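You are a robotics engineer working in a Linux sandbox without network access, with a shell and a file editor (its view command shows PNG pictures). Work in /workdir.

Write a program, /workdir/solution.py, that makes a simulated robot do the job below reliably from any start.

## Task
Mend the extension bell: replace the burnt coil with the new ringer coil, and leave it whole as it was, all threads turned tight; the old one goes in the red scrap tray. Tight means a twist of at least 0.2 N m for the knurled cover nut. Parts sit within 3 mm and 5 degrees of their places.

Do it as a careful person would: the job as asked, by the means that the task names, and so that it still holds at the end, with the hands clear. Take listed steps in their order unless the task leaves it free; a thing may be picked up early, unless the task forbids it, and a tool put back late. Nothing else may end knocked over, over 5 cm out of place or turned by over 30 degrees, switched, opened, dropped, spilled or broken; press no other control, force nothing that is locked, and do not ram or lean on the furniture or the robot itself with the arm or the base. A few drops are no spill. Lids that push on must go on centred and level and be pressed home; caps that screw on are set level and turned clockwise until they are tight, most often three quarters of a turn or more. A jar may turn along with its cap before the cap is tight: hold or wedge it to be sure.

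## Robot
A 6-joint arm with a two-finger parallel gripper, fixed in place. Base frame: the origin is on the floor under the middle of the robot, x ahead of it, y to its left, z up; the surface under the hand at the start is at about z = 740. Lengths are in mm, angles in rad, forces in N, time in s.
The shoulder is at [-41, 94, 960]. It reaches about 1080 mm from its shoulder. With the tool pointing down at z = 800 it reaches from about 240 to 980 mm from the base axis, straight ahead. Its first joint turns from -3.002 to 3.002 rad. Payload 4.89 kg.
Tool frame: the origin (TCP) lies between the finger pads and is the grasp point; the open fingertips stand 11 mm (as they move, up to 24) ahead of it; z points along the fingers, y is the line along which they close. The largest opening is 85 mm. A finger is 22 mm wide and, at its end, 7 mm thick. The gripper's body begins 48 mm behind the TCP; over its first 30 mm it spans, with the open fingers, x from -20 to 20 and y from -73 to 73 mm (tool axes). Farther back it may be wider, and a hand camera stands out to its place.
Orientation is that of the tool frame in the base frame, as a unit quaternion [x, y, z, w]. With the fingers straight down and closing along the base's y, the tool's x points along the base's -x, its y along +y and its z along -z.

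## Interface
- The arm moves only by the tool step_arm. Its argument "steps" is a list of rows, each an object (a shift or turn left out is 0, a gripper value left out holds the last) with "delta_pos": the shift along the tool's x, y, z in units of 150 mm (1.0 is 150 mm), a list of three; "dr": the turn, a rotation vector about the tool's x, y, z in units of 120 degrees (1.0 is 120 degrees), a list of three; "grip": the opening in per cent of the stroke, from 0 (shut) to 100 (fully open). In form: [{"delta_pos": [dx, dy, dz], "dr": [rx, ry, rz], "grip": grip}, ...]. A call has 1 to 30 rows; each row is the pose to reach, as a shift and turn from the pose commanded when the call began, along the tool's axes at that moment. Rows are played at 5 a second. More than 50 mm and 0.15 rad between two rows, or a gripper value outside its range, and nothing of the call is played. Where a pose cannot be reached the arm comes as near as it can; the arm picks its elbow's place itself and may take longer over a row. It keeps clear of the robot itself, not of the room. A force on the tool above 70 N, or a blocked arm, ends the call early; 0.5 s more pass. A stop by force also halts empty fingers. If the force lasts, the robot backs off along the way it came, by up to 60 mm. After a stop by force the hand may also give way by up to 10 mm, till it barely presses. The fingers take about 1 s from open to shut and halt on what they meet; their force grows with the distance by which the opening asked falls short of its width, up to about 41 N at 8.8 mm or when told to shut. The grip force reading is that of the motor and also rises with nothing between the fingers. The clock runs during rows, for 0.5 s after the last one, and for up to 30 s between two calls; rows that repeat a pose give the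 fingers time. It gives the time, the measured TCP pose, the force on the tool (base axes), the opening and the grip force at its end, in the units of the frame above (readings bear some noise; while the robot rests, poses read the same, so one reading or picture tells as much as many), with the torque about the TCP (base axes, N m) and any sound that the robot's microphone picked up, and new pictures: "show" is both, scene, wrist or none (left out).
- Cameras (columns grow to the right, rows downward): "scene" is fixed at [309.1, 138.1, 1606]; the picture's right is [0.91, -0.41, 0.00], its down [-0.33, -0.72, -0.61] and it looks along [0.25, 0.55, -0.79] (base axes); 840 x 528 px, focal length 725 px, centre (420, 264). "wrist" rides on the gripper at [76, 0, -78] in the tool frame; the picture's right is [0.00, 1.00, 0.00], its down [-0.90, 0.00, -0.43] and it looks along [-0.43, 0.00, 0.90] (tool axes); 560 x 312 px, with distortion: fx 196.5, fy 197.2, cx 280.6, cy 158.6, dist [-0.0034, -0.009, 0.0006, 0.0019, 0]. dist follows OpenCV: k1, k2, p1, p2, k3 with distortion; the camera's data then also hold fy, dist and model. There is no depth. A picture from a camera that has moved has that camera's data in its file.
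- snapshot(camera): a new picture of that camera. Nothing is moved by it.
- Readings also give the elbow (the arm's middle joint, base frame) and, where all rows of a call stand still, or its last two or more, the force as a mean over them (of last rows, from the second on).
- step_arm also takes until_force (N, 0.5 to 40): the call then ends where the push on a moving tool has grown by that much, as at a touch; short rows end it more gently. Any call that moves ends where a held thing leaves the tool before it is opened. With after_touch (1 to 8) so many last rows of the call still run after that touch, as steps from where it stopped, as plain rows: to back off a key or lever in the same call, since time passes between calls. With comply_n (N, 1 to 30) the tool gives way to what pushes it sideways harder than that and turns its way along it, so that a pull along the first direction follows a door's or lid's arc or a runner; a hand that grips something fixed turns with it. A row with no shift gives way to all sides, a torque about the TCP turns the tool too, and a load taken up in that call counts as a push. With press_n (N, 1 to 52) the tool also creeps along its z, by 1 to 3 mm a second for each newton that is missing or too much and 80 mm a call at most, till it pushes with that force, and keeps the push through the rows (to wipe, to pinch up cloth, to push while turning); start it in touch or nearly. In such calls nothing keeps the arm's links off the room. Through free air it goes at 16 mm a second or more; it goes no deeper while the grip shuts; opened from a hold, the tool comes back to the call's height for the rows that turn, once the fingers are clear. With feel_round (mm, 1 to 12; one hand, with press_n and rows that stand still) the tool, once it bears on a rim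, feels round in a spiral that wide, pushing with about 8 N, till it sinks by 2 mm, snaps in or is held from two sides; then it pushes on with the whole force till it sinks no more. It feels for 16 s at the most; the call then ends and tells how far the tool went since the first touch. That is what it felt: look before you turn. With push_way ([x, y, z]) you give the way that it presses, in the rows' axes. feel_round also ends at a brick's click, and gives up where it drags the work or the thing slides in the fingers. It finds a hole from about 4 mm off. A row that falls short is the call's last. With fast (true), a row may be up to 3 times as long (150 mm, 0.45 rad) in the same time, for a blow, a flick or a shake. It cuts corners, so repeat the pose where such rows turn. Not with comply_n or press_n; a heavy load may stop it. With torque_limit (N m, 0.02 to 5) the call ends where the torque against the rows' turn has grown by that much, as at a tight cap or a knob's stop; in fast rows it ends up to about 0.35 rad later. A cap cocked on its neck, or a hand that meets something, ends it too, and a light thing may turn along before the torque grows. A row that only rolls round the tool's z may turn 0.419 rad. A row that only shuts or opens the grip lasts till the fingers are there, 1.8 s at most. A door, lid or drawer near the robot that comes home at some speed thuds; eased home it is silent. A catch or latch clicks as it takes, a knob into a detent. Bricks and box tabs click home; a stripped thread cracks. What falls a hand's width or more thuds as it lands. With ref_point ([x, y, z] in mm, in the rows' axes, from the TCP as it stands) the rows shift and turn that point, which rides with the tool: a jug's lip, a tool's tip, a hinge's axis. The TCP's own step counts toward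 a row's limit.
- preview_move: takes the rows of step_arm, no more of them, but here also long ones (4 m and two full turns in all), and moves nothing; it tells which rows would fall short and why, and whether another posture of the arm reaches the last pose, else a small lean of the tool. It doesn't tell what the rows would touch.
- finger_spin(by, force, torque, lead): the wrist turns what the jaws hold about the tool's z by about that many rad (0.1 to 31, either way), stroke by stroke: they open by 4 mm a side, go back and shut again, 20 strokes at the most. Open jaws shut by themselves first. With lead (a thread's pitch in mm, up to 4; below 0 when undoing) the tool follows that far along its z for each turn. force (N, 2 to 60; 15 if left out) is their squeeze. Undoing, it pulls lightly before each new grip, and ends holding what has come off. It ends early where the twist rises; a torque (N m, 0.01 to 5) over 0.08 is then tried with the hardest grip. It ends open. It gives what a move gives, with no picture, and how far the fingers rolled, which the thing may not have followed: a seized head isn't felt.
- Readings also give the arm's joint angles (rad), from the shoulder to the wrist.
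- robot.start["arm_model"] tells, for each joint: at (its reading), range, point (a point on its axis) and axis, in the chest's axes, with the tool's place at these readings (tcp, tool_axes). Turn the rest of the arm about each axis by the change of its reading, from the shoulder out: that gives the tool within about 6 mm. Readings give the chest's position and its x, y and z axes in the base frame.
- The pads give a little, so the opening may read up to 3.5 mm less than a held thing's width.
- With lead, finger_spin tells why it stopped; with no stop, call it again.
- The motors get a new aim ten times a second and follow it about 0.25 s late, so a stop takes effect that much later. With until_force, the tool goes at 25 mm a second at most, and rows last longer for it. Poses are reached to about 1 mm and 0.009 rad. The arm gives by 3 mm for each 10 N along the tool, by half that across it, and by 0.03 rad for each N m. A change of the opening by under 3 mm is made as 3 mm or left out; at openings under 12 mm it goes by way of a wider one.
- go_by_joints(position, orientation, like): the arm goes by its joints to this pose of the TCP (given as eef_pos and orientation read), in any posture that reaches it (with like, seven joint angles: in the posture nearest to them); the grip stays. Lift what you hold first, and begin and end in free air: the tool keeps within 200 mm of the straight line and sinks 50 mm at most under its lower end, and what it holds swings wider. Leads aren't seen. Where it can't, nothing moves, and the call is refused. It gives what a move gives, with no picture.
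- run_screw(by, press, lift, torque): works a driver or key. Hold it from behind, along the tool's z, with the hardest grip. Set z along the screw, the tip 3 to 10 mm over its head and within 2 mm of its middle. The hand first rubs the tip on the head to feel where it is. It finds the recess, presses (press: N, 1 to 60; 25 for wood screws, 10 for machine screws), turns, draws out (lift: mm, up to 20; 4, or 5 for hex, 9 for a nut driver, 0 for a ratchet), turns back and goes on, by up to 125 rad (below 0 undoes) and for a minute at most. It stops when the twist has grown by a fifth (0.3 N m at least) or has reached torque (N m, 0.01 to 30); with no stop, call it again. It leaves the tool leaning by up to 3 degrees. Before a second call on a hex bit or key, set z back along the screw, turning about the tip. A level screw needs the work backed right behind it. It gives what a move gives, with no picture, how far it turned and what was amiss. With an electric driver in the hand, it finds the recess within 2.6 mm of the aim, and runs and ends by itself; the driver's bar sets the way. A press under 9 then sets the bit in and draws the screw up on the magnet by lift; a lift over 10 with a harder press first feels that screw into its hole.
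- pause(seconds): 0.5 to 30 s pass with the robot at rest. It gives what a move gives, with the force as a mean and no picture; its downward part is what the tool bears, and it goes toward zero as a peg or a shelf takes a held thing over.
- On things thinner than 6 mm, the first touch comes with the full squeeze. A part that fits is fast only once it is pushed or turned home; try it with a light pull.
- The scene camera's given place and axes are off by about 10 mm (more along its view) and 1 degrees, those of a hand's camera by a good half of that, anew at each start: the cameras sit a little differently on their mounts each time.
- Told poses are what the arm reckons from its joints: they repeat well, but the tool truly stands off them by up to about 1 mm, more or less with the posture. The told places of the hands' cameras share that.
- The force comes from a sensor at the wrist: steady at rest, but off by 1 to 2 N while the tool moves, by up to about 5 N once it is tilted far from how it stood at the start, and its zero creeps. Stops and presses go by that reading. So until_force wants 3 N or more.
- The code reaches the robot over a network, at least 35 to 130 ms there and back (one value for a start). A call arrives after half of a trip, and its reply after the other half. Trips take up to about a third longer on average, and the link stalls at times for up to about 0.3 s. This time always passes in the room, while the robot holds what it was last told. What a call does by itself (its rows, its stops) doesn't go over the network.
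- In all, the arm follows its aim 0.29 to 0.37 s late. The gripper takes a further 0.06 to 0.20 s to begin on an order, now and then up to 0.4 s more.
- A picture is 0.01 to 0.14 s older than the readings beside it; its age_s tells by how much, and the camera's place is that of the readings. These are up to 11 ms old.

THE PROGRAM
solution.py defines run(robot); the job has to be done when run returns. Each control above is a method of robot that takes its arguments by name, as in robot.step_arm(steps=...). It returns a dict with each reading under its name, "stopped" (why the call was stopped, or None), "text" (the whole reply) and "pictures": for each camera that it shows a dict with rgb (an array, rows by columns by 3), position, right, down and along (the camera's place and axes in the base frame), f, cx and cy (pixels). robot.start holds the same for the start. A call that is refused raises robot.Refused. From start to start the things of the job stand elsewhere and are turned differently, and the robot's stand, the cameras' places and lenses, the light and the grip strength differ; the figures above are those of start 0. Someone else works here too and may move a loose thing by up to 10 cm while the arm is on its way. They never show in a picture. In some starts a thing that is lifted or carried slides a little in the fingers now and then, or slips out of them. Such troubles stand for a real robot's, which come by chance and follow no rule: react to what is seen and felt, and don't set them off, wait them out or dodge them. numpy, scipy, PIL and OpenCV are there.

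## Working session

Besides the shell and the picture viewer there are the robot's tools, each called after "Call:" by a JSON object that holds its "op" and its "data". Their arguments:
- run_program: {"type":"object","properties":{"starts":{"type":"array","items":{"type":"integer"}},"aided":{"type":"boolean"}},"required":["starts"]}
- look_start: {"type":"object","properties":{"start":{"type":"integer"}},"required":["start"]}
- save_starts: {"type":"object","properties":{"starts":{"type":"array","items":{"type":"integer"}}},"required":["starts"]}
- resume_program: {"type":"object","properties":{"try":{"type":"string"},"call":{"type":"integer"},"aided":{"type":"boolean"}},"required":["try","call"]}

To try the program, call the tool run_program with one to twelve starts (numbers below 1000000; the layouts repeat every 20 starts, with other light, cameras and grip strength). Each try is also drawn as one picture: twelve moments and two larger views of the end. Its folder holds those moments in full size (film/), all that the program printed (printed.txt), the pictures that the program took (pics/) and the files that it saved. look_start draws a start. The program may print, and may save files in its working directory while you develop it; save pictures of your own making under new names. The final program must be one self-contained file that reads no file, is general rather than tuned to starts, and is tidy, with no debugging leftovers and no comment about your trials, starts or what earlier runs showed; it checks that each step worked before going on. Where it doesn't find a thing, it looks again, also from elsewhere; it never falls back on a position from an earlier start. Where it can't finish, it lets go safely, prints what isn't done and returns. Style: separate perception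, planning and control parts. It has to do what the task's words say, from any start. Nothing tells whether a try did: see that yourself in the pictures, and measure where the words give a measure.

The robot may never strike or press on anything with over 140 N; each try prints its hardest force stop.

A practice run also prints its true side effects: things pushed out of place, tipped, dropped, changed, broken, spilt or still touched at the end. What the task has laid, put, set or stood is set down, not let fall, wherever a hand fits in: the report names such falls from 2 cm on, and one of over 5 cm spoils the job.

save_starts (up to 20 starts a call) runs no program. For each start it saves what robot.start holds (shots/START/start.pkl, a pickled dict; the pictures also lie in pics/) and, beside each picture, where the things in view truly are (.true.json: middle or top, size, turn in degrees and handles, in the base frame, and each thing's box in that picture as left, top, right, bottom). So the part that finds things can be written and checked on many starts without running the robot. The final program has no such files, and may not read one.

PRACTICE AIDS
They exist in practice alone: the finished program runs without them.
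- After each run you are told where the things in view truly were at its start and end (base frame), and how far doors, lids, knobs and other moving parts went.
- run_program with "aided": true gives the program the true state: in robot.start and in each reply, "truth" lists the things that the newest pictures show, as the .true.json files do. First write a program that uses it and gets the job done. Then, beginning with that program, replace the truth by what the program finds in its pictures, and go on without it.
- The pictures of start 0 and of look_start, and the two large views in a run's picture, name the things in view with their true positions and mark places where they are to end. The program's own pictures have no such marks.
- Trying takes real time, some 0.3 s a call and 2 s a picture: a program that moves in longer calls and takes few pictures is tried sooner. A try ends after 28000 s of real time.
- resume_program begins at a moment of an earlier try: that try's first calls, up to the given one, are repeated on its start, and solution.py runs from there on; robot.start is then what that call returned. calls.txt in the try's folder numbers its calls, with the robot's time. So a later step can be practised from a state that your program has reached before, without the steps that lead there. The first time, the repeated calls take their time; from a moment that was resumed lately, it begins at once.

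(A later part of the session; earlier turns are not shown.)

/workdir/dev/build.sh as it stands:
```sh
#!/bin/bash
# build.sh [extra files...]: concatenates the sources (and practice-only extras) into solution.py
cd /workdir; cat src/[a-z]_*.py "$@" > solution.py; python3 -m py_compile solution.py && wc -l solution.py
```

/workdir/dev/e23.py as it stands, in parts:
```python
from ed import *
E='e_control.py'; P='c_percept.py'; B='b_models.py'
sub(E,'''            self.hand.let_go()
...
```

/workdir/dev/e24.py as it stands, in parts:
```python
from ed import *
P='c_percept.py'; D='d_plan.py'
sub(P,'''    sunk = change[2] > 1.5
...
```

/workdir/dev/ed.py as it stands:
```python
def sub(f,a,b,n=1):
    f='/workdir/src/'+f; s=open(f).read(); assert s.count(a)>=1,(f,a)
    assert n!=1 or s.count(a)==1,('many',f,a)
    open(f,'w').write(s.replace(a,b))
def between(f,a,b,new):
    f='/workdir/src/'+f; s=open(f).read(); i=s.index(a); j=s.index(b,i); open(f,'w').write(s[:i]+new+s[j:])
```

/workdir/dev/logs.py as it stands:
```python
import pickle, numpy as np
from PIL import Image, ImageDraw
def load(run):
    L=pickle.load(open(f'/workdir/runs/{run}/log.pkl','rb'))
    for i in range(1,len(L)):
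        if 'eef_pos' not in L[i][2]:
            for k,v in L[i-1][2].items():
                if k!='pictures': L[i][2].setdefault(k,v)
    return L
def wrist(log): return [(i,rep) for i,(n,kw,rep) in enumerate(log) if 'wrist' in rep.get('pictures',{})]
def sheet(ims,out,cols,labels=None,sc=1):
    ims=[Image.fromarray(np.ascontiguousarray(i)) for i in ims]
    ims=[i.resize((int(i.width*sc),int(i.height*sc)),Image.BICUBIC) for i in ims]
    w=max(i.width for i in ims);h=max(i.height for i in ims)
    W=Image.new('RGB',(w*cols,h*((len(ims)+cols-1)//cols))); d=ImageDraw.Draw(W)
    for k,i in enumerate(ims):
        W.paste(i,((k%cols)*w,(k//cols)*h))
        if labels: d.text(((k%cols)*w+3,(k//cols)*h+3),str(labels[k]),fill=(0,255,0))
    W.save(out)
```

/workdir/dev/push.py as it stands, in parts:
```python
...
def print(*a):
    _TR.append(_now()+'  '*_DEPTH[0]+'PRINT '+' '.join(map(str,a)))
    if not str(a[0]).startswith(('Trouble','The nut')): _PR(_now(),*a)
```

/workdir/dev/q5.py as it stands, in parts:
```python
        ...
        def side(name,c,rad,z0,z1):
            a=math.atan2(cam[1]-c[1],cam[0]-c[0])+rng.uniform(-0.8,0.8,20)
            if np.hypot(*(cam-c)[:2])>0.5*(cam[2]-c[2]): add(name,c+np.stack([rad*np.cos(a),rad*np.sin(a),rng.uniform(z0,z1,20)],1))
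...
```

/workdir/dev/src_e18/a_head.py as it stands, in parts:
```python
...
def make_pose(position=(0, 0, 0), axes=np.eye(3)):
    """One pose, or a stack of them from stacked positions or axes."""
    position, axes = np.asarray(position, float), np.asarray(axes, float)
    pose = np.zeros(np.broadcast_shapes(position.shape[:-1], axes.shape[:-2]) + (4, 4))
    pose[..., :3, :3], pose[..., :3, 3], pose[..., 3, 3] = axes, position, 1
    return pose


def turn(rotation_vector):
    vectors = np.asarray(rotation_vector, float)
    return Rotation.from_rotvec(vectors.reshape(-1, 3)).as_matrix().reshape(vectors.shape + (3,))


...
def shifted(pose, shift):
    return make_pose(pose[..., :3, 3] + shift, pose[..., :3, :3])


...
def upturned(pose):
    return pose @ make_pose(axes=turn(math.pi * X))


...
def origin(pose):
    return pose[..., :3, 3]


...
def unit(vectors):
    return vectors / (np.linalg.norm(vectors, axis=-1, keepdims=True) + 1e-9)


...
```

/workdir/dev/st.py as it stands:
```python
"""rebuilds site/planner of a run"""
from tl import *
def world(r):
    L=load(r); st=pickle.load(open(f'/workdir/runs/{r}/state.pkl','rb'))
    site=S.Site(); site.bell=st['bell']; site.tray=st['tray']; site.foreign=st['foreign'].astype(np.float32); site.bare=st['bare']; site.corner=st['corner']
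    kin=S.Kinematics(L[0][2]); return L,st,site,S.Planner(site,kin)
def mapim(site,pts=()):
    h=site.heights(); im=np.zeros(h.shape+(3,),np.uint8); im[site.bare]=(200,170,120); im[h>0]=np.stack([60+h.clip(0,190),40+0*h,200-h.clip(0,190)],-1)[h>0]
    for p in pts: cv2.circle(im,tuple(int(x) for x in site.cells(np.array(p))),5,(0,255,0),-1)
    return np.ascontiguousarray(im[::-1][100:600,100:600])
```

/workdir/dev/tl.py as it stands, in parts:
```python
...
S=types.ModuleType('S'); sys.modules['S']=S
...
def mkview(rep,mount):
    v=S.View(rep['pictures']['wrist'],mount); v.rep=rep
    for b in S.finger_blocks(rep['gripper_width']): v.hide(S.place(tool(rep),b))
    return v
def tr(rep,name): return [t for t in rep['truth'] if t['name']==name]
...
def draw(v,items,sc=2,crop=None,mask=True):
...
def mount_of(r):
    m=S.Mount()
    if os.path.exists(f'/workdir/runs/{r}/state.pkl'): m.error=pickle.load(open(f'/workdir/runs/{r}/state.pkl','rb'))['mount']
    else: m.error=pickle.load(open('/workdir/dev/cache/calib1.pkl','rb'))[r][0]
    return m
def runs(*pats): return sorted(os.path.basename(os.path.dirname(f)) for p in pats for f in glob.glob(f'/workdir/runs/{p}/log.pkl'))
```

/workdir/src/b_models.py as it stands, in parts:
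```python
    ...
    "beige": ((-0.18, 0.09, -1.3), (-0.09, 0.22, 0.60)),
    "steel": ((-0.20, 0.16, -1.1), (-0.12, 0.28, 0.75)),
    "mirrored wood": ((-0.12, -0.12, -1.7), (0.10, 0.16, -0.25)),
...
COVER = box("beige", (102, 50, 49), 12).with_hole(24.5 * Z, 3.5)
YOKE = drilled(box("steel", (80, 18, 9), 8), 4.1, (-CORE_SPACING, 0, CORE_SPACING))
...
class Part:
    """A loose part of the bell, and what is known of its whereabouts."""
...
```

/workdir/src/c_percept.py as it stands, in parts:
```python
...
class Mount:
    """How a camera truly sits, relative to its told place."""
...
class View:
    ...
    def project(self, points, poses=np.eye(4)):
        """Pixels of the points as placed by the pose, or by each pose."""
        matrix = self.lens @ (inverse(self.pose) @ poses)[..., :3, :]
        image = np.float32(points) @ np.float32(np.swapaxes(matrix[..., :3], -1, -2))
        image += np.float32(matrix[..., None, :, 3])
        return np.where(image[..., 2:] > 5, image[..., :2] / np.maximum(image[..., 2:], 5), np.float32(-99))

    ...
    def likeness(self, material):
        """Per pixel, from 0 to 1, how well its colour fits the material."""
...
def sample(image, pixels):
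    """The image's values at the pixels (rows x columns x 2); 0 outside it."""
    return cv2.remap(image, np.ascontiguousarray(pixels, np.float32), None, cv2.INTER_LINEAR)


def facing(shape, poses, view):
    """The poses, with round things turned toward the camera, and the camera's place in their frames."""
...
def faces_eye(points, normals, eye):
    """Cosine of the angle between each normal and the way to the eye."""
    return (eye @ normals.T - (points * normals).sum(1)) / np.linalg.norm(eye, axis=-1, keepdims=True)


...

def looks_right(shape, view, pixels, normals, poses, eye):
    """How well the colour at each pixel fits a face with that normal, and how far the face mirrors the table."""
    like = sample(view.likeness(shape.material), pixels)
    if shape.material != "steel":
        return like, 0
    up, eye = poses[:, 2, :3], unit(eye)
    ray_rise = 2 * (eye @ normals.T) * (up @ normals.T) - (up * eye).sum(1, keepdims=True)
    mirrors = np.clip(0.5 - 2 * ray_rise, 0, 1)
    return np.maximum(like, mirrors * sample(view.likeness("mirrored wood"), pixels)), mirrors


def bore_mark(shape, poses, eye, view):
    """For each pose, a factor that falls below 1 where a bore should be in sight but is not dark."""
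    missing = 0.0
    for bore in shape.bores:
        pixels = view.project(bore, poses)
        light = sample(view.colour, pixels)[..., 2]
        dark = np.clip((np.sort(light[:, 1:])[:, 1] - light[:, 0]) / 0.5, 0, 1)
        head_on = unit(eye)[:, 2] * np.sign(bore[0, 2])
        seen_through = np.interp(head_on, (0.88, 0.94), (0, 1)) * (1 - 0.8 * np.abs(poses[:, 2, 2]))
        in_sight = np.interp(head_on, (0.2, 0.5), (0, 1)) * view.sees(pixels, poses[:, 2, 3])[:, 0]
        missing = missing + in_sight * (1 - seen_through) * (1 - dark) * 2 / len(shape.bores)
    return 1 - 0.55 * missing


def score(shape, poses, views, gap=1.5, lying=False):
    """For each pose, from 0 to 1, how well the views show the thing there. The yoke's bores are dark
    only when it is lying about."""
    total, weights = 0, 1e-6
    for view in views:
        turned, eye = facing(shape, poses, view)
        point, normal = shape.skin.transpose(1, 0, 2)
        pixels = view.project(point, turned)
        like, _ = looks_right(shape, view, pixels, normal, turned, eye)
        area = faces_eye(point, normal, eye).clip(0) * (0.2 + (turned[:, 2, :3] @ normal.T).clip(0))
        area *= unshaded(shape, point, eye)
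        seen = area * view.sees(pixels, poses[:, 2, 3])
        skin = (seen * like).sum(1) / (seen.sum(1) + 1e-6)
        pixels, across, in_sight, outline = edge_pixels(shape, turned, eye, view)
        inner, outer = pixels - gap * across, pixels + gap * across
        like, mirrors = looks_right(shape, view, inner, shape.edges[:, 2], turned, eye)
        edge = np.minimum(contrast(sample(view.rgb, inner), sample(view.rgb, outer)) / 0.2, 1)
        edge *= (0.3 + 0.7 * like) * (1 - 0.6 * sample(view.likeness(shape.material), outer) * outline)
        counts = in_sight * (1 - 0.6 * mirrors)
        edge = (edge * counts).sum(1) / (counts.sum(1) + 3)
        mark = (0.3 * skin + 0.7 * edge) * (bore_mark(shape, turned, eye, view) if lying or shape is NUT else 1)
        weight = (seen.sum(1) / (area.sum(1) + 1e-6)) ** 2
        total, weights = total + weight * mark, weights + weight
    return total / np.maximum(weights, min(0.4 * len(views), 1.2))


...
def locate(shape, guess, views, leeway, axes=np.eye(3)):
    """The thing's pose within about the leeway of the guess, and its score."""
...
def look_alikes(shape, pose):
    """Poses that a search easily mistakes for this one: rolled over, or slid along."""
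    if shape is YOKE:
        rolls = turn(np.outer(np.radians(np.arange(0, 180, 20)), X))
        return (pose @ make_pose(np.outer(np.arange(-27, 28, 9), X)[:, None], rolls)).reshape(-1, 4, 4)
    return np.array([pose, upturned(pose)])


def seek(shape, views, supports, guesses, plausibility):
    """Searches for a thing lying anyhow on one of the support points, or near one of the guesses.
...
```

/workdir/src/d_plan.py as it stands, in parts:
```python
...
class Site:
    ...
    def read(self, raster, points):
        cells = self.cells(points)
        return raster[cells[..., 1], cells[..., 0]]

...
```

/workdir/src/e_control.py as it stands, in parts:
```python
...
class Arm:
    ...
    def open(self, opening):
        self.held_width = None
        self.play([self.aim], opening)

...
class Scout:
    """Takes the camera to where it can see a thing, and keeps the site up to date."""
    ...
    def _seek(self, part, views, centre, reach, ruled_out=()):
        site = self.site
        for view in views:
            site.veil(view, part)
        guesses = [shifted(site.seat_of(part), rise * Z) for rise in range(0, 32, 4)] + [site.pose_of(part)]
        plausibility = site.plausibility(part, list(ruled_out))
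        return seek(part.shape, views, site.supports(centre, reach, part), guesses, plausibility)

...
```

View /workdir/pics/v.png

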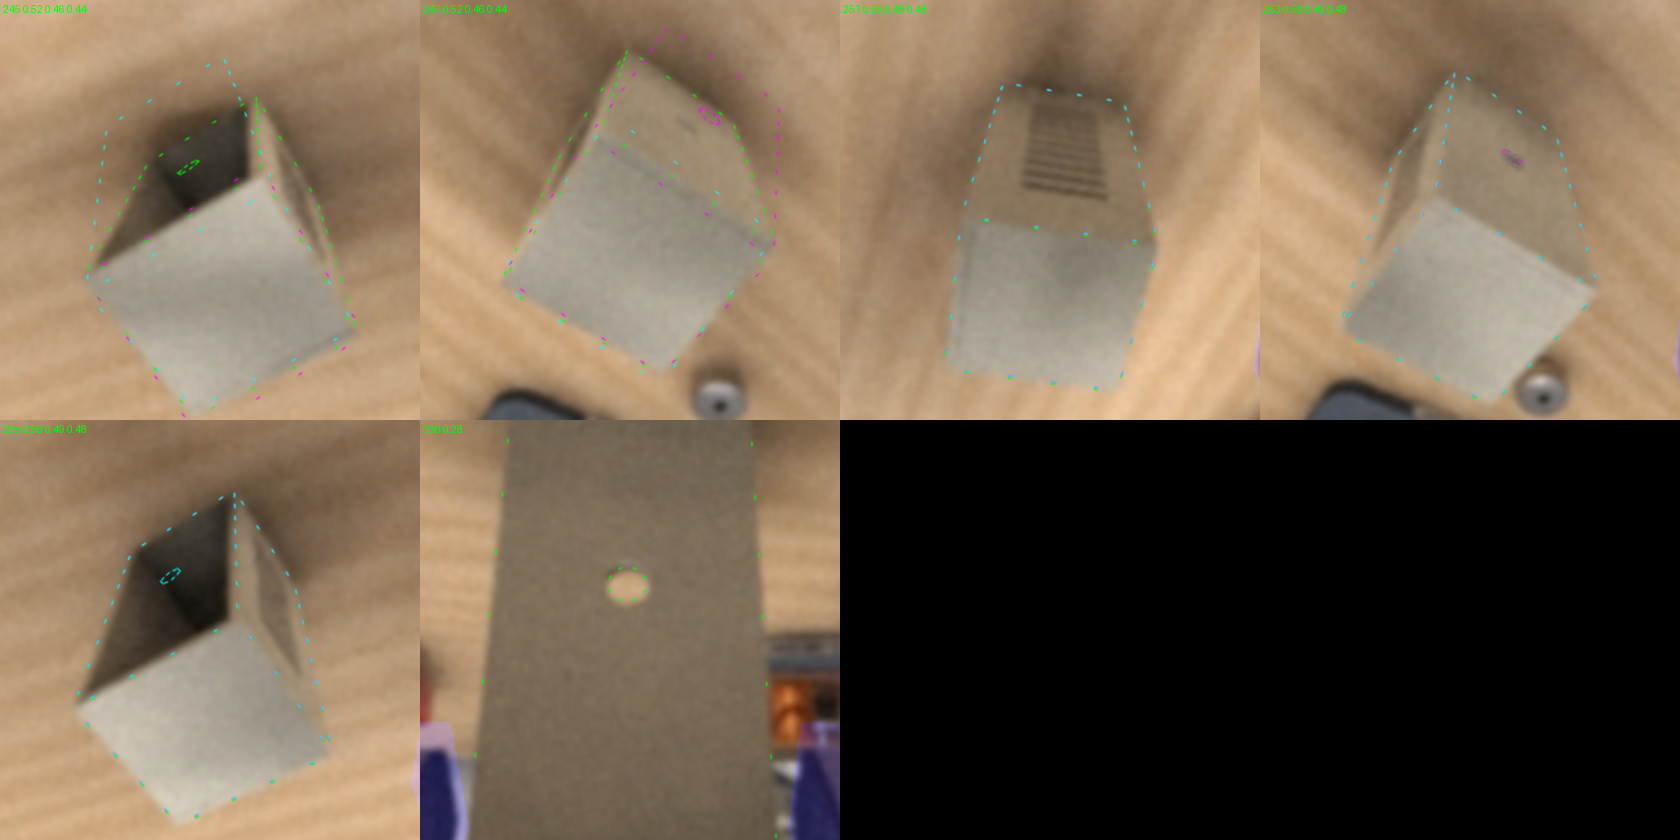

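```bash
cd /workdir/dev; cat tl.py; cat bench.py | head -60; ls cache | head -20
```

```text
"""offline test helpers"""
import sys,glob,os,pickle,math,time,types
import numpy as np, cv2
from logs import *
np.set_printoptions(suppress=True,linewidth=220,precision=2)
S=types.ModuleType('S'); sys.modules['S']=S
exec(compile(''.join(open(f).read() for f in sorted(glob.glob('/workdir/src/[a-z]_*.py'))),'S','exec'),S.__dict__)
from scipy.spatial.transform import Rotation as Rot
def tool(rep): return S.make_pose(rep['eef_pos'],Rot.from_quat(rep['orientation']).as_matrix())
def mkview(rep,mount):
    v=S.View(rep['pictures']['wrist'],mount); v.rep=rep
    for b in S.finger_blocks(rep['gripper_width']): v.hide(S.place(tool(rep),b))
    return v
def tr(rep,name): return [t for t in rep['truth'] if t['name']==name]
def tB(rep):
    t=tr(rep,'bell base')[0]; return S.flat_pose([t['centre'][0],t['centre'][1],740],math.radians(t['yaw']))
def draw(v,items,sc=2,crop=None,mask=True):
    im=cv2.resize(v.rgb,None,fx=sc,fy=sc,interpolation=cv2.INTER_CUBIC).clip(0,255)*1.15
    if mask: im[cv2.resize(v.clear,None,fx=sc,fy=sc)<0.5]+=(0,0,50)
    im=im.clip(0,255).astype(np.uint8); c=None
    for shape,pose,col in items:
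        P,eye=S.facing(shape,pose[None],v); px,n,ok,out=(a[0] for a in S.edge_pixels(shape,P,eye,v))
        for p,nn in zip(px[ok],n[ok]):
            q=(p+0.5)*sc-0.5; t=np.array([nn[1],-nn[0]])*2
            cv2.line(im,tuple(int(x*16) for x in q-t),tuple(int(x*16) for x in q+t),col,1,cv2.LINE_AA,4)
        c=v.project(pose[None,:3,3])[0]*sc
    if crop:
        im=cv2.getRectSubPix(im,(crop,crop),(float(round(c[0])),float(round(c[1]))))
    return im
SHAPES={'ringer coil':S.COIL,'burnt coil':S.BURNT_COIL,'coil cover':S.COVER,'yoke bar':S.YOKE,'knurled cover nut':S.NUT}
def mount_of(r):
    m=S.Mount()
    if os.path.exists(f'/workdir/runs/{r}/state.pkl'): m.error=pickle.load(open(f'/workdir/runs/{r}/state.pkl','rb'))['mount']
    else: m.error=pickle.load(open('/workdir/dev/cache/calib1.pkl','rb'))[r][0]
    return m
def runs(*pats): return sorted(os.path.basename(os.path.dirname(f)) for p in pats for f in glob.glob(f'/workdir/runs/{p}/log.pkl'))
"""bench.py NAME 'RUNPATTERN' [-v]: replays stored searches; error, score, and the best score away from the truth"""
from st import *
from story import NM
from multiprocessing import Pool
SH={'new coil':S.COIL,'sound coil':S.COIL,'burnt coil':S.BURNT_COIL}
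def setup(r,k,W):
    L,st,site,P=W; s=st['seeks'][k]; site.bell=s['bell']; site.tray=s['tray']; site.parts=[site.nut,site.cover,site.yoke]
    for n,seat,pose,lost,doubted in s['parts']:
        p=next((p for p in site.parts if p.name==n),None)
        if p is None: p=S.Part(n,SH[n],seat,20); site.parts.append(p)
        p.pose,p.lost,p.doubted=pose,lost,()
    part=next(p for p in site.parts if p.name==s['name']); m=mount_of(r)
    vs=[mkview(L[c][2],m) for c in s['views']]
    ts=[t for c in s['views'] for t in tr(L[c][2],NM[s['name']])]
    if s['name']=='new coil':
        sound=[S.origin(site.seat_of(p)) for p in site.parts if p.name=='sound coil']; ts=[t for t in ts if all(np.linalg.norm(x-t['centre'])>4 for x in sound)]
    return s,site,part,vs,(ts[0] if ts else None)
def one(r):
    W=world(r); out=[]; seen=set()
    for k,s in enumerate(W[1].get('seeks',[])):
        if s['name']!=NAME: continue
        s,site,part,vs,t=setup(r,k,W)
        inside=t is not None and np.abs(np.array(t['centre'])-s['centre'])[:2].max()<s['reach']
        key=(tuple(t['centre']) if inside else tuple(np.round(s['centre'][:2]/40)),s['reach'])
        if key in seen: continue
        seen.add(key); sc=S.Scout(types.SimpleNamespace(arm=None,site=site,planner=W[3])); t0=time.time()
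        p,mk=sc._seek(part,vs,s['centre'],s['reach']); dt=time.time()-t0; tilt=math.degrees(math.acos(np.clip(p[2,2],-1,1)))
        if not inside: out.append((r,k,s['reach'],None,None,None,mk,S.place(S.inverse(site.bell),[S.origin(p)])[0],dt)); continue
        e=np.linalg.norm(S.origin(p)-t['centre']); fm,fp=mk,p
        if e<15:
            pl=site.plausibility; site.plausibility=lambda part,ro:(lambda f:lambda P:f(P)*(np.linalg.norm(S.origin(P)-t['centre'],axis=-1)>max(part.shape.size)*0.8))(pl(part,ro))
            fp,fm=sc._seek(part,vs,s['centre'],s['reach']) if s['reach']>50 else (p,0); del site.plausibility
        out.append((r,k,s['reach'],e,(tilt,t['tilt']),mk,fm,S.place(S.inverse(site.bell),[S.origin(fp)])[0],dt))
    return out
if __name__=='__main__':
    NAME={'nut':'cover nut','cover':'coil cover','yoke':'yoke bar','new':'new coil','burnt':'burnt coil'}[sys.argv[1]]
    cv2.setNumThreads(1)
    with Pool(2) as pool: R=sum(pool.map(one,runs(*sys.argv[2].split()),1),[])
    for r,k,reach,e,tl_,mk,fm,fp,dt in R:
        if e is not None: print(f"{r[1:3]}_{r[9:]} k{k} r{reach} e{e:.1f} t{tl_[0]:.0f}/{tl_[1]} m{mk:.2f}"+(f" false {fm:.2f} {fp.round().astype(int).tolist()}" if fm else ''))
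    print('absent:',' '.join(f"{r[9:]}k{k}:{fm:.2f}"+('c' if reach<50 else '')+(str(fp.round().astype(int).tolist()).replace(' ','') if fm>0.45 else '') for r,k,reach,e,tl_,mk,fm,fp,dt in R if e is None))
    print('time',np.round([max(x[-1] for x in R),np.mean([x[-1] for x in R])],1))
calib0.pkl
calib1.pkl
col.pkl
covers.pkl
nuts.pkl
resume.json
```

```bash
cd /workdir/dev; export OMP_NUM_THREADS=1 OPENBLAS_NUM_THREADS=1; cat > u1.py <<'EOF'
from tl import *
rows=[]
def stats(a): 
    a=np.vstack(a); return ' '.join(f"[{np.percentile(a[:,i],10):5.2f} {np.percentile(a[:,i],50):5.2f} {np.percentile(a[:,i],90):5.2f}]" for i in range(3))
for r in runs('034*','033_start62*'):
    L=load(r); st=pickle.load(open(f'/workdir/runs/{r}/state.pkl','rb')); m=S.Mount(); m.error=st['mount']
    top={};side={};wood=[]; done=set()
    for n,p,mk,vs in st['found']:
        if n!='beige102' or mk<0.47: continue
        kind='end' if abs(p[2,0])>0.9 else 'table' if p[2,3]<768 else 'other'
        if kind=='other': continue
        for c in vs:
            if c in done: continue
            done.add(c); v=mkview(L[c][2],m)
            P,eye=S.facing(S.COVER,p[None],v); pt,nm=S.COVER.skin.transpose(1,0,2)
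            px=v.project(pt,P); ok=(S.faces_eye(pt,nm,eye)[0]>0.25)&(S.sample(v.clear,px)[0]>0.99)
            col=S.sample(v.colour,px)[0]; up=nm@p[2,:3]
            top.setdefault(kind,[]).append(col[ok&(up>0.7)]); side.setdefault(kind,[]).append(col[ok&(abs(up)<0.3)])
    for k in top:
        if sum(map(len,side[k]))>5: print(r[9:],k,'top',stats(top[k]),'side',stats(side[k]))
EOF
python u1.py
```

```text
739 table top [-0.16 -0.15 -0.13] [ 0.14  0.16  0.20] [-0.31  0.36  0.44] side [-0.05 -0.03 -0.01] [-0.02  0.02  0.05] [-0.90 -0.63 -0.38]
740 table top [-0.16 -0.15 -0.14] [ 0.15  0.17  0.19] [-0.17  0.30  0.45] side [-0.05 -0.04 -0.02] [ 0.01  0.05  0.06] [-0.65 -0.42 -0.17]
743 table top [-0.16 -0.15 -0.14] [ 0.14  0.16  0.20] [-0.16  0.09  0.32] side [-0.10 -0.04  0.01] [-0.03  0.03  0.09] [-0.98 -0.44 -0.12]
743 end top [-0.15 -0.14 -0.13] [ 0.14  0.16  0.17] [-0.13  0.02  0.20] side [-0.09 -0.04 -0.01] [-0.01  0.03  0.07] [-1.20 -0.48 -0.16]
745 table top [-0.16 -0.15 -0.14] [ 0.15  0.17  0.18] [-0.26 -0.03  0.33] side [-0.05 -0.04 -0.03] [ 0.02  0.04  0.05] [-0.79 -0.56 -0.41]
```

```bash
cd /workdir/dev; export OMP_NUM_THREADS=1 OPENBLAS_NUM_THREADS=1; cp -r ../src src_e24; nproc; cat st.py | head -40; cat > u2.py <<'EOF'
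"""cover searches: score at the stored result and elsewhere"""
from st import *
from bench import setup
from multiprocessing import Pool
def one(r):
    try: W=world(r)
    except Exception as e: return []
    out=[]; seen=set()
    for k,s in enumerate(W[1].get('seeks',[])):
        if s['name']!='coil cover': continue
        key=(tuple(np.round(s['centre'][:2]/25)),s['reach'],s['views'][0]//40)
        if key in seen: continue
        seen.add(key)
        L,st,site,P=W; site.bell=s['bell']; site.tray=s['tray']; site.parts=[site.nut,site.cover,site.yoke]
        for n,seat,pose,lost,doubted in s['parts']:
            p=next((p for p in site.parts if p.name==n),None)
            if p is None: p=S.Part(n,S.COIL,seat,20); site.parts.append(p)
            p.pose,p.lost,p.doubted=pose,lost,()
        m=mount_of(r); vs=[mkview(L[c][2],m) for c in s['views']]
        sc=S.Scout(types.SimpleNamespace(arm=None,site=site,planner=W[3]))
        p,mk=sc._seek(site.cover,vs,s['centre'],s['reach']); fm=0;fp=p
        if s['reach']>50:
            pl=site.plausibility; site.plausibility=lambda part,ro:(lambda f:lambda P:f(P)*(np.linalg.norm(S.origin(P)-S.origin(p),axis=-1)>90))(pl(part,ro))
            fp,fm=sc._seek(site.cover,vs,s['centre'],s['reach']); del site.plausibility
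        ts=[t['centre'] for c in s['views'] if 'truth' in L[c][2] for t in tr(L[c][2],'coil cover')]
        out.append((r,k,s['reach'],p,mk,fp,fm,ts[0] if ts else None))
    return out
if __name__=='__main__':
    cv2.setNumThreads(1)
    with Pool(2) as pool: R=sum(pool.map(one,runs('02[2-9]*','03*'),1),[])
    pickle.dump(R,open(f'cache/cov_{sys.argv[1]}.pkl','wb')); print(len(R))
EOF
timeout 570 python u2.py old
```

```text
1
"""rebuilds site/planner of a run"""
from tl import *
def world(r):
    L=load(r); st=pickle.load(open(f'/workdir/runs/{r}/state.pkl','rb'))
    site=S.Site(); site.bell=st['bell']; site.tray=st['tray']; site.foreign=st['foreign'].astype(np.float32); site.bare=st['bare']; site.corner=st['corner']
    kin=S.Kinematics(L[0][2]); return L,st,site,S.Planner(site,kin)
def mapim(site,pts=()):
    h=site.heights(); im=np.zeros(h.shape+(3,),np.uint8); im[site.bare]=(200,170,120); im[h>0]=np.stack([60+h.clip(0,190),40+0*h,200-h.clip(0,190)],-1)[h>0]
    for p in pts: cv2.circle(im,tuple(int(x) for x in site.cells(np.array(p))),5,(0,255,0),-1)
    return np.ascontiguousarray(im[::-1][100:600,100:600])
```

```bash
cd /workdir/dev; export OMP_NUM_THREADS=1 OPENBLAS_NUM_THREADS=1; ls cache; python - <<'EOF'
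import pickle,glob,os
for f in sorted(glob.glob('/workdir/runs/0[23]*/state.pkl')):
    st=pickle.load(open(f,'rb')); n=sum(s['name']=='coil cover' for s in st.get('seeks',[]))
    if n: print(f.split('/')[3],n,os.path.exists(f.replace('state','log')),end='; ')
EOF
```

```text
calib0.pkl
calib1.pkl
col.pkl
covers.pkl
nuts.pkl
resume.json
025_start104 2 True; 026_start113 29 True; 026_start114 2 True; 026_start116 46 True; 026_start117 19 True; 027_start218 2 True; 028_start304 2 True; 028_start305 2 True; 029_start401 2 True; 029_start404 2 True; 029_start409 2 True; 029_start413 4 True; 030_start301 10 True; 030_start313 2 True; 034_start743 54 True; 
```

```bash
cd /workdir/dev; export OMP_NUM_THREADS=1 OPENBLAS_NUM_THREADS=1; sed -i "s/with Pool(2) as pool: R=sum(pool.map(one,runs('02\[2-9\]\*','03\*'),1),\[\])/R=sum(map(one,'025_start104 026_start113 026_start114 026_start116 026_start117 027_start218 028_start304 028_start305 029_start401 029_start404 029_start409 029_start413 030_start301 030_start313 034_start743'.split()),[])/" u2.py; grep -n "R=sum" u2.py | cut -c1-80; (nohup python u2.py old > cache/old.out 2>&1 &) ; sleep 15; cat ed.py; python - <<'EOF'
from ed import *
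sub('b_models.py','''    "steel": ((-0.20''','''    "tinted beige": ((-0.12, 0.02, -1.3), (-0.03, 0.12, 0.0)),
    "steel": ((-0.20''')
between('c_percept.py','def looks_right(','def bore_mark(','''def looks_right(shape, view, pixels, normals, poses, eye):
    """How well the colour at each pixel fits a face with that normal, and how far the face takes on the
    table's colour: steel mirrors it, and the cover's upright faces are lit by it."""
    like, up, eye = sample(view.likeness(shape.material), pixels), poses[:, 2, :3], unit(eye)
    if shape.material == "steel":
        ray_rise = 2 * (eye @ normals.T) * (up @ normals.T) - (up * eye).sum(1, keepdims=True)
        tint, tinted = np.clip(0.5 - 2 * ray_rise, 0, 1), "mirrored wood"
    elif shape is COVER:
        tint, tinted = np.clip(1.6 - 2 * up @ normals.T, 0, 1), "tinted beige"
    else:
        return like, 0
    return np.maximum(like, tint * sample(view.likeness(tinted), pixels)), tint


''')
sub('c_percept.py','like, mirrors = looks_right','like, tint = looks_right')
sub('c_percept.py','(1 - 0.6 * mirrors)','(1 - 0.6 * tint)')
EOF
diff src_e24/c_percept.py ../src/c_percept.py
```

```text
30:    R=sum(map(one,'025_start104 026_start113 026_start114 026_start116 026_st
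def sub(f,a,b,n=1):
    f='/workdir/src/'+f; s=open(f).read(); assert s.count(a)>=1,(f,a)
    assert n!=1 or s.count(a)==1,('many',f,a)
    open(f,'w').write(s.replace(a,b))
def between(f,a,b,new):
    f='/workdir/src/'+f; s=open(f).read(); i=s.index(a); j=s.index(b,i); open(f,'w').write(s[:i]+new+s[j:])
243,245c243,251
<     """How well the colour at each pixel fits a face with that normal, and how far the face mirrors the table."""
<     like = sample(view.likeness(shape.material), pixels)
<     if shape.material != "steel":
---
>     """How well the colour at each pixel fits a face with that normal, and how far the face takes on the
>     table's colour: steel mirrors it, and the cover's upright faces are lit by it."""
>     like, up, eye = sample(view.likeness(shape.material), pixels), poses[:, 2, :3], unit(eye)
>     if shape.material == "steel":
>         ray_rise = 2 * (eye @ normals.T) * (up @ normals.T) - (up * eye).sum(1, keepdims=True)
>         tint, tinted = np.clip(0.5 - 2 * ray_rise, 0, 1), "mirrored wood"
>     elif shape is COVER:
>         tint, tinted = np.clip(1.6 - 2 * up @ normals.T, 0, 1), "tinted beige"
>     else:
247,250c253
<     up, eye = poses[:, 2, :3], unit(eye)
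<     ray_rise = 2 * (eye @ normals.T) * (up @ normals.T) - (up * eye).sum(1, keepdims=True)
<     mirrors = np.clip(0.5 - 2 * ray_rise, 0, 1)
<     return np.maximum(like, mirrors * sample(view.likeness("mirrored wood"), pixels)), mirrors
---
>     return np.maximum(like, tint * sample(view.likeness(tinted), pixels)), tint
282c285
<         like, mirrors = looks_right(shape, view, inner, shape.edges[:, 2], turned, eye)
---
>         like, tint = looks_right(shape, view, inner, shape.edges[:, 2], turned, eye)
285c288
<         counts = in_sight * (1 - 0.6 * mirrors)
---
>         counts = in_sight * (1 - 0.6 * tint)
```

```bash
cd /workdir/dev; export OMP_NUM_THREADS=1 OPENBLAS_NUM_THREADS=1; cat > u3.py <<'EOF'
from tl import *
O=types.ModuleType('O'); sys.modules['O']=O
exec(compile(''.join(open(f).read() for f in sorted(glob.glob('/workdir/dev/src_e24/[a-z]_*.py'))),'O','exec'),O.__dict__)
rows={}
rng=np.random.default_rng(1)
for r in ['034_start743','034_start740','033_start626','026_start113','026_start116','026_start117','030_start301','034_start738']:
    L=load(r); st=pickle.load(open(f'/workdir/runs/{r}/state.pkl','rb')); m=S.Mount(); m.error=st['mount']; done=set()
    for n,p,mk,vs in st['found']:
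        if n!='beige102' or tuple(vs) in done: continue
        if mk<0.47 and not (r.endswith('743') and vs[0] in(335,338,456,459)): continue
        done.add(tuple(vs)); V=[mkview(L[c][2],m) for c in vs]
        kind=('end' if abs(p[2,0])>0.9 else 'table' if p[2,3]<768 else 'held' if L[vs[0]][2]['gripper_width']<52 else 'bell')+str(len(vs))
        res=[]
        for M in (O,S):
            true=M.score(M.COVER,p[None],V)[0]
            off=[max(M.locate(M.COVER,S.shifted(p,d*np.array([np.cos(a),np.sin(a),0])),V,M.SEATED)[1] for a in (0.5,2.1,4.0)) for d in (45,)]
            res+= [true]+off
        rows.setdefault(kind,[]).append(res)
for k,a in sorted(rows.items()):
    a=np.array(a); print(k,len(a),'old true min/med %.2f %.2f off med/max %.2f %.2f | new true %.2f %.2f off %.2f %.2f'%(a[:,0].min(),np.median(a[:,0]),np.median(a[:,1]),a[:,1].max(),a[:,2].min(),np.median(a[:,2]),np.median(a[:,3]),a[:,3].max()))
EOF
timeout 560 python u3.py
```

```text
bell1 30 old true min/med 0.66 0.77 off med/max 0.34 0.57 | new true 0.66 0.77 off 0.34 0.57
bell3 7 old true min/med 0.50 0.76 off med/max 0.34 0.42 | new true 0.54 0.78 off 0.34 0.43
end1 13 old true min/med 0.28 0.59 off med/max 0.16 0.33 | new true 0.70 0.78 off 0.17 0.49
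end3 38 old true min/med 0.49 0.53 off med/max 0.15 0.21 | new true 0.65 0.69 off 0.18 0.26
held1 8 old true min/med 0.65 0.73 off med/max 0.29 0.35 | new true 0.74 0.77 off 0.29 0.37
table1 42 old true min/med 0.68 0.77 off med/max 0.37 0.56 | new true 0.79 0.85 off 0.38 0.56
table2 4 old true min/med 0.66 0.68 off med/max 0.24 0.32 | new true 0.83 0.84 off 0.25 0.41
table3 40 old true min/med 0.46 0.74 off med/max 0.37 0.49 | new true 0.48 0.84 off 0.40 0.52
```

```bash
cd /workdir/dev; export OMP_NUM_THREADS=1 OPENBLAS_NUM_THREADS=1; while pgrep -f "u2.py old" >/dev/null; do sleep 5; done; cat cache/old.out; python u2.py new; cat > u4.py <<'EOF'
import pickle,numpy as np,sys
A=pickle.load(open('cache/cov_old.pkl','rb'));B=pickle.load(open(f'cache/cov_{sys.argv[1]}.pkl','rb'))
T=[];F=[];diff=[]
for a,b in zip(A,B):
    r,k,reach,p,mk,fp,fm,t=a; q,qm,fq,fqm=b[3:7]
    if t is None and r.endswith('743'): t=[(563,472.5,765),(534.6,436.5,791),(535,436,764.5)][0 if k<2 else 2 if k>51 else 1]
    if t is None and mk>0.6: t=p[:3,3]
    ea,eb=[np.linalg.norm(x[:3,3]-t) if t is not None else 999 for x in(p,q)]
    if ea<6 or eb<6: T.append((mk,qm,ea,eb))
    if (ea<6)!=(eb<6): diff.append((r,k,reach,round(ea,1),round(eb,1),round(mk,2),round(qm,2)))
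    if ea>60 and eb>60: F.append((mk,qm,r,k,reach,q[:3,3].round()))
    if reach>50 and ea<6 and eb<6: F.append((fm,fqm,r,k,reach,fq[:3,3].round()))
T=np.array(T); print('true n',len(T),'old',np.percentile(T[:,0],[0,10,50]).round(2),'new',np.percentile(T[:,1],[0,10,50]).round(2),'err',np.percentile(T[:,2],[50,90]).round(1),np.percentile(T[:,3],[50,90]).round(1))
f=np.array([x[:2] for x in F]); print('false n',len(F),'old',np.percentile(f[:,0],[50,90,100]).round(2),'new',np.percentile(f[:,1],[50,90,100]).round(2))
for x in sorted(F,key=lambda x:-x[1])[:6]: print(round(x[0],2),round(x[1],2),*x[2:])
print(diff)
EOF
python u4.py new
```

```text
Still running in the background as job /tmp/bash_jobs.1000/e3c4a302abc0 (pid 10923).
```

```bash
ps aux | grep -E "u2|pgrep" | head; cat /tmp/bash_jobs.1000/e3c4a302abc0/stdout; cat /workdir/dev/cache/old.out; ls /workdir/dev/cache
```

```text
agent    11614  0.0  0.0   4320  2672 ?        S    13:36   0:00 grep -E u2|pgrep
125
125
calib0.pkl
calib1.pkl
col.pkl
cov_old.pkl
covers.pkl
nuts.pkl
old.out
resume.json
```

```bash
cat /tmp/bash_jobs.1000/e3c4a302abc0/stdout /tmp/bash_jobs.1000/e3c4a302abc0/stderr
```

```text
125
125
true n 104 old [0.1  0.48 0.64] new [0.27 0.66 0.78] err [0.8 1.9] [0.8 1.4]
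false n 66 old [0.39 0.45 0.58] new [0.41 0.48 0.69]
0.58 0.69 030_start301 3 25 [373. 722. 791.]
0.41 0.53 034_start743 51 170 [618.  99. 797.]
0.54 0.53 026_start113 27 170 [833. 685. 765.]
0.45 0.52 029_start404 6 170 [789. 378. 792.]
0.47 0.51 034_start743 45 170 [274. 528. 800.]
0.41 0.49 025_start104 0 170 [749. 386. 805.]
[('026_start113', 26, 170, np.float64(10.2), np.float64(1.1), 0.35, 0.45), ('026_start117', 3, 25, np.float64(1.0), np.float64(14.0), 0.69, 0.55), ('034_start743', 21, 25, np.float64(294.3), np.float64(2.0), 0.11, 0.32), ('034_start743', 46, 25, np.float64(6.1), np.float64(1.9), 0.21, 0.42), ('034_start743', 48, 25, np.float64(290.6), np.float64(3.3), 0.1, 0.27)]
```

```bash
cd /workdir/dev; export OMP_NUM_THREADS=1 OPENBLAS_NUM_THREADS=1; cat > u5.py <<'EOF'
from st import *
A=pickle.load(open('cache/cov_old.pkl','rb'));B=pickle.load(open('cache/cov_new.pkl','rb'))
ims=[];lab=[]
for r,k in(('030_start301',3),('026_start117',3)):
    a=next(x for x in A if x[:2]==(r,k)); b=next(x for x in B if x[:2]==(r,k))
    L,st,site,P=world(r); m=mount_of(r); vs=[mkview(L[c][2],m) for c in st['seeks'][k]['views']]
    print(r,a[3][:3].round(2).tolist(),b[3][:3].round(2).tolist(),S.score(S.COVER,np.array([a[3],b[3]]),vs),a[7])
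    for v in vs: ims.append(draw(v,[(S.COVER,a[3],(0,255,0)),(S.COVER,b[3],(255,0,255))],2,330)); lab.append(r)
sheet(ims,'/workdir/pics/v.png',3,lab)
EOF
python u5.py
```

```text
030_start301 [[-0.0, -0.4, -0.92, 372.55], [-0.0, -0.92, 0.4, 722.2], [-1.0, 0.01, 0.0, 790.79]] [[-0.0, -0.4, -0.92, 372.5], [0.0, -0.92, 0.4, 722.45], [-1.0, 0.0, 0.0, 790.88]] [0.69 0.69] None
026_start117 [[-0.14, -0.03, -0.99, 407.3], [0.97, 0.18, -0.14, 578.71], [0.18, -0.98, 0.0, 773.25]] [[-0.14, -0.03, -0.99, 409.41], [0.97, 0.18, -0.15, 564.26], [0.18, -0.98, 0.0, 770.63]] [0.79 0.55] [408.0, 578.0, 773.0]
```

View /workdir/pics/v.png

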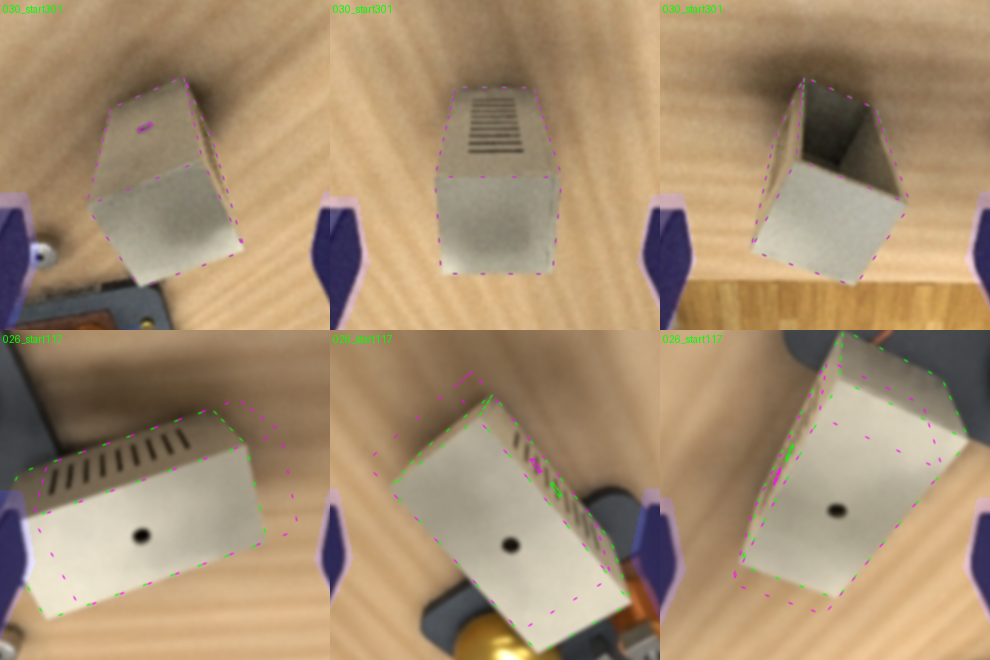

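```bash
cd /workdir/dev; export OMP_NUM_THREADS=1 OPENBLAS_NUM_THREADS=1; python - <<'EOF'
from ed import *
between('c_percept.py','def look_alikes(','def seek(','''def look_alikes(shape, pose):
    """Poses that a search easily mistakes for this one: rolled over, or slid along."""
    if shape.is_round:
        return np.array([pose, upturned(pose)])
    rolls = turn(np.outer(np.radians(np.arange(0, 180, 20 if shape is YOKE else 90)), X))
    return (pose @ make_pose(np.outer(np.arange(-27, 28, 9), X)[:, None], rolls)).reshape(-1, 4, 4)


''')
EOF
python u2.py new2; python u4.py new2
```

```text
Still running in the background as job /tmp/bash_jobs.1000/d83ae4ed5fa4 (pid 11895).
```

```bash
cat /tmp/bash_jobs.1000/d83ae4ed5fa4/stdout /tmp/bash_jobs.1000/d83ae4ed5fa4/stderr; cd /workdir/dev; cat meddle.py; cat resume.py | head -50; cat rs.sh
```

```text
125
true n 106 old [0.1  0.48 0.63] new [0.28 0.66 0.78] err [0.8 2. ] [0.7 1.4]
false n 66 old [0.39 0.45 0.58] new [0.42 0.49 0.7 ]
0.58 0.7 030_start301 3 25 [372. 722. 791.]
0.41 0.53 034_start743 51 170 [619.  99. 796.]
0.54 0.53 026_start113 27 170 [832. 685. 766.]
0.47 0.52 034_start743 45 170 [273. 530. 799.]
0.45 0.52 029_start404 6 170 [789. 378. 793.]
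0.41 0.51 029_start409 8 170 [724. 470. 773.]
[('026_start113', 26, 170, np.float64(10.2), np.float64(2.3), 0.35, 0.47), ('026_start117', 0, 170, np.float64(17.8), np.float64(1.2), 0.58, 0.85), ('026_start117', 1, 25, np.float64(30.7), np.float64(1.1), 0.51, 0.79), ('034_start743', 21, 25, np.float64(294.3), np.float64(2.1), 0.11, 0.32), ('034_start743', 46, 25, np.float64(6.1), np.float64(3.9), 0.21, 0.43), ('034_start743', 48, 25, np.float64(290.6), np.float64(3.2), 0.1, 0.28)]

# ---- practice only: lets carried parts go at random, to exercise the recovery ----
import random as _random
_RND=None; _CHANCE={'cover nut':0.6,'coil cover':0.5,'yoke bar':0.5,'burnt coil':0.5,'new coil':0.5}; _MOST=2; _DONE={}
def _meddle(robot,name,kw):
    global _RND
    _RND=_RND or _random.Random(str(robot.start['pictures']['wrist']['rgb'][100,:9].tolist()))
    hand=_OBJ['scout'].hand; part=hand.part
    if name=='step_arm' and part and hand.arm.held_width and len(kw)==1 and len(kw['steps'])>=5 and np.linalg.norm(kw['steps'][-1]['delta_pos'][:2])>0.4 \
            and _DONE.get(part.name,0)<_MOST and _RND.random()<_CHANCE.get(part.name,0):
        _DONE[part.name]=_DONE.get(part.name,0)+1
        rows=kw['steps']; d=[150*np.linalg.norm(r['delta_pos'][:2]) for r in rows]
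        near=[i for i,x in enumerate(d) if x<120 or x>d[-1]-100]; k=_RND.choice(near)
        rows=[dict(r,grip=min(100,(hand.arm.held_width+12)/0.85)) if i>=k else r for i,r in enumerate(rows[:k+3])]
        rep=robot.step_arm(steps=rows); _LOG.append((name,dict(steps=rows),rep))
        rep=dict(robot.pause(seconds=1)); _LOG.append(('pause',{},rep))
        rep['stopped']='the held thing left the tool'; _OBJ.setdefault('drops',[]).append((part.name,len(_LOG)-1))
        return rep
    rep=getattr(robot,name)(**kw); _LOG.append((name,kw,rep)); return rep
def print(*a):
    _TR.append(_now()+'  '*_DEPTH[0]+'PRINT '+' '.join(map(str,a)))
    if not str(a[0]).startswith(('Trouble','The nut')): _PR(_now(),*a)

# ---- practice only: rebuilds the state of an earlier try at a search, then takes that part and parks it ----
def _resumed(robot):
    import json
    r,c,_=min(json.load(open('/workdir/dev/cache/resume.json')),key=lambda j:np.linalg.norm(np.array(j[2])-robot.start['eef_pos']))
    st=_pk.load(open(f'/workdir/runs/{r}/state.pkl','rb')); s=next(s for s in st['seeks'] if s['views'][0]>c)
    start=dict(robot.start); start.update({k:v for k,v in _pk.load(open(f'/workdir/runs/{r}/log.pkl','rb'))[0][2].items() if k in('arm_model','chest position','chest axes')})
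    site,kin=Site(),Kinematics(start); hand=Hand(Arm(robot,kin),site,Planner(site,kin)); scout=Scout(hand); fitter=Fitter(hand,scout)
    site.bell,site.tray,site.foreign,site.bare,site.corner=s['bell'],s['tray'],st['foreign'].astype(np.float32),st['bare'],st['corner']; scout.mount.error=st['mount']
    for n,seat,pose,lost,_ in s['parts']:
        p=next((p for p in site.parts if p.name==n),None)
        if p is None: p=Part(n,BURNT_COIL if n=='burnt coil' else COIL,seat,20); site.parts.append(p)
        p.pose,p.lost=pose,lost
    part=next(p for p in site.parts if p.name==s['name'])
    try: persevere(fitter,fitter.take_off,part); print('Parked.'); scout.look()
    except GiveUp as e: print('Gave up',e)
_run=_resumed
#!/bin/bash
# rs.sh RUN:CALL ... : prepares solution.py for resume_program at these moments
cd /workdir/dev; python3 - "$@" <<'P'
import sys,json
from logs import *
J=[]
for a in sys.argv[1:]:
    r,c=a.split(':'); J.append((r,int(c),list(map(float,load(r)[int(c)][2]['eef_pos']))))
json.dump(J,open('cache/resume.json','w'))
P
cd /workdir; dev/build.sh dev/rec.py dev/resume.py
```

```bash
cd /workdir; sed "s/_CHANCE={[^}]*}; _MOST=2/_CHANCE={'coil cover':0.8}; _MOST=3/" dev/meddle.py > dev/meddle_cover.py; grep -n _CHANCE= dev/meddle_cover.py; dev/build.sh dev/rec.py dev/meddle_cover.py
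```

```text
4:_RND=None; _CHANCE={'coil cover':0.8}; _MOST=3; _DONE={}
2219 solution.py
```

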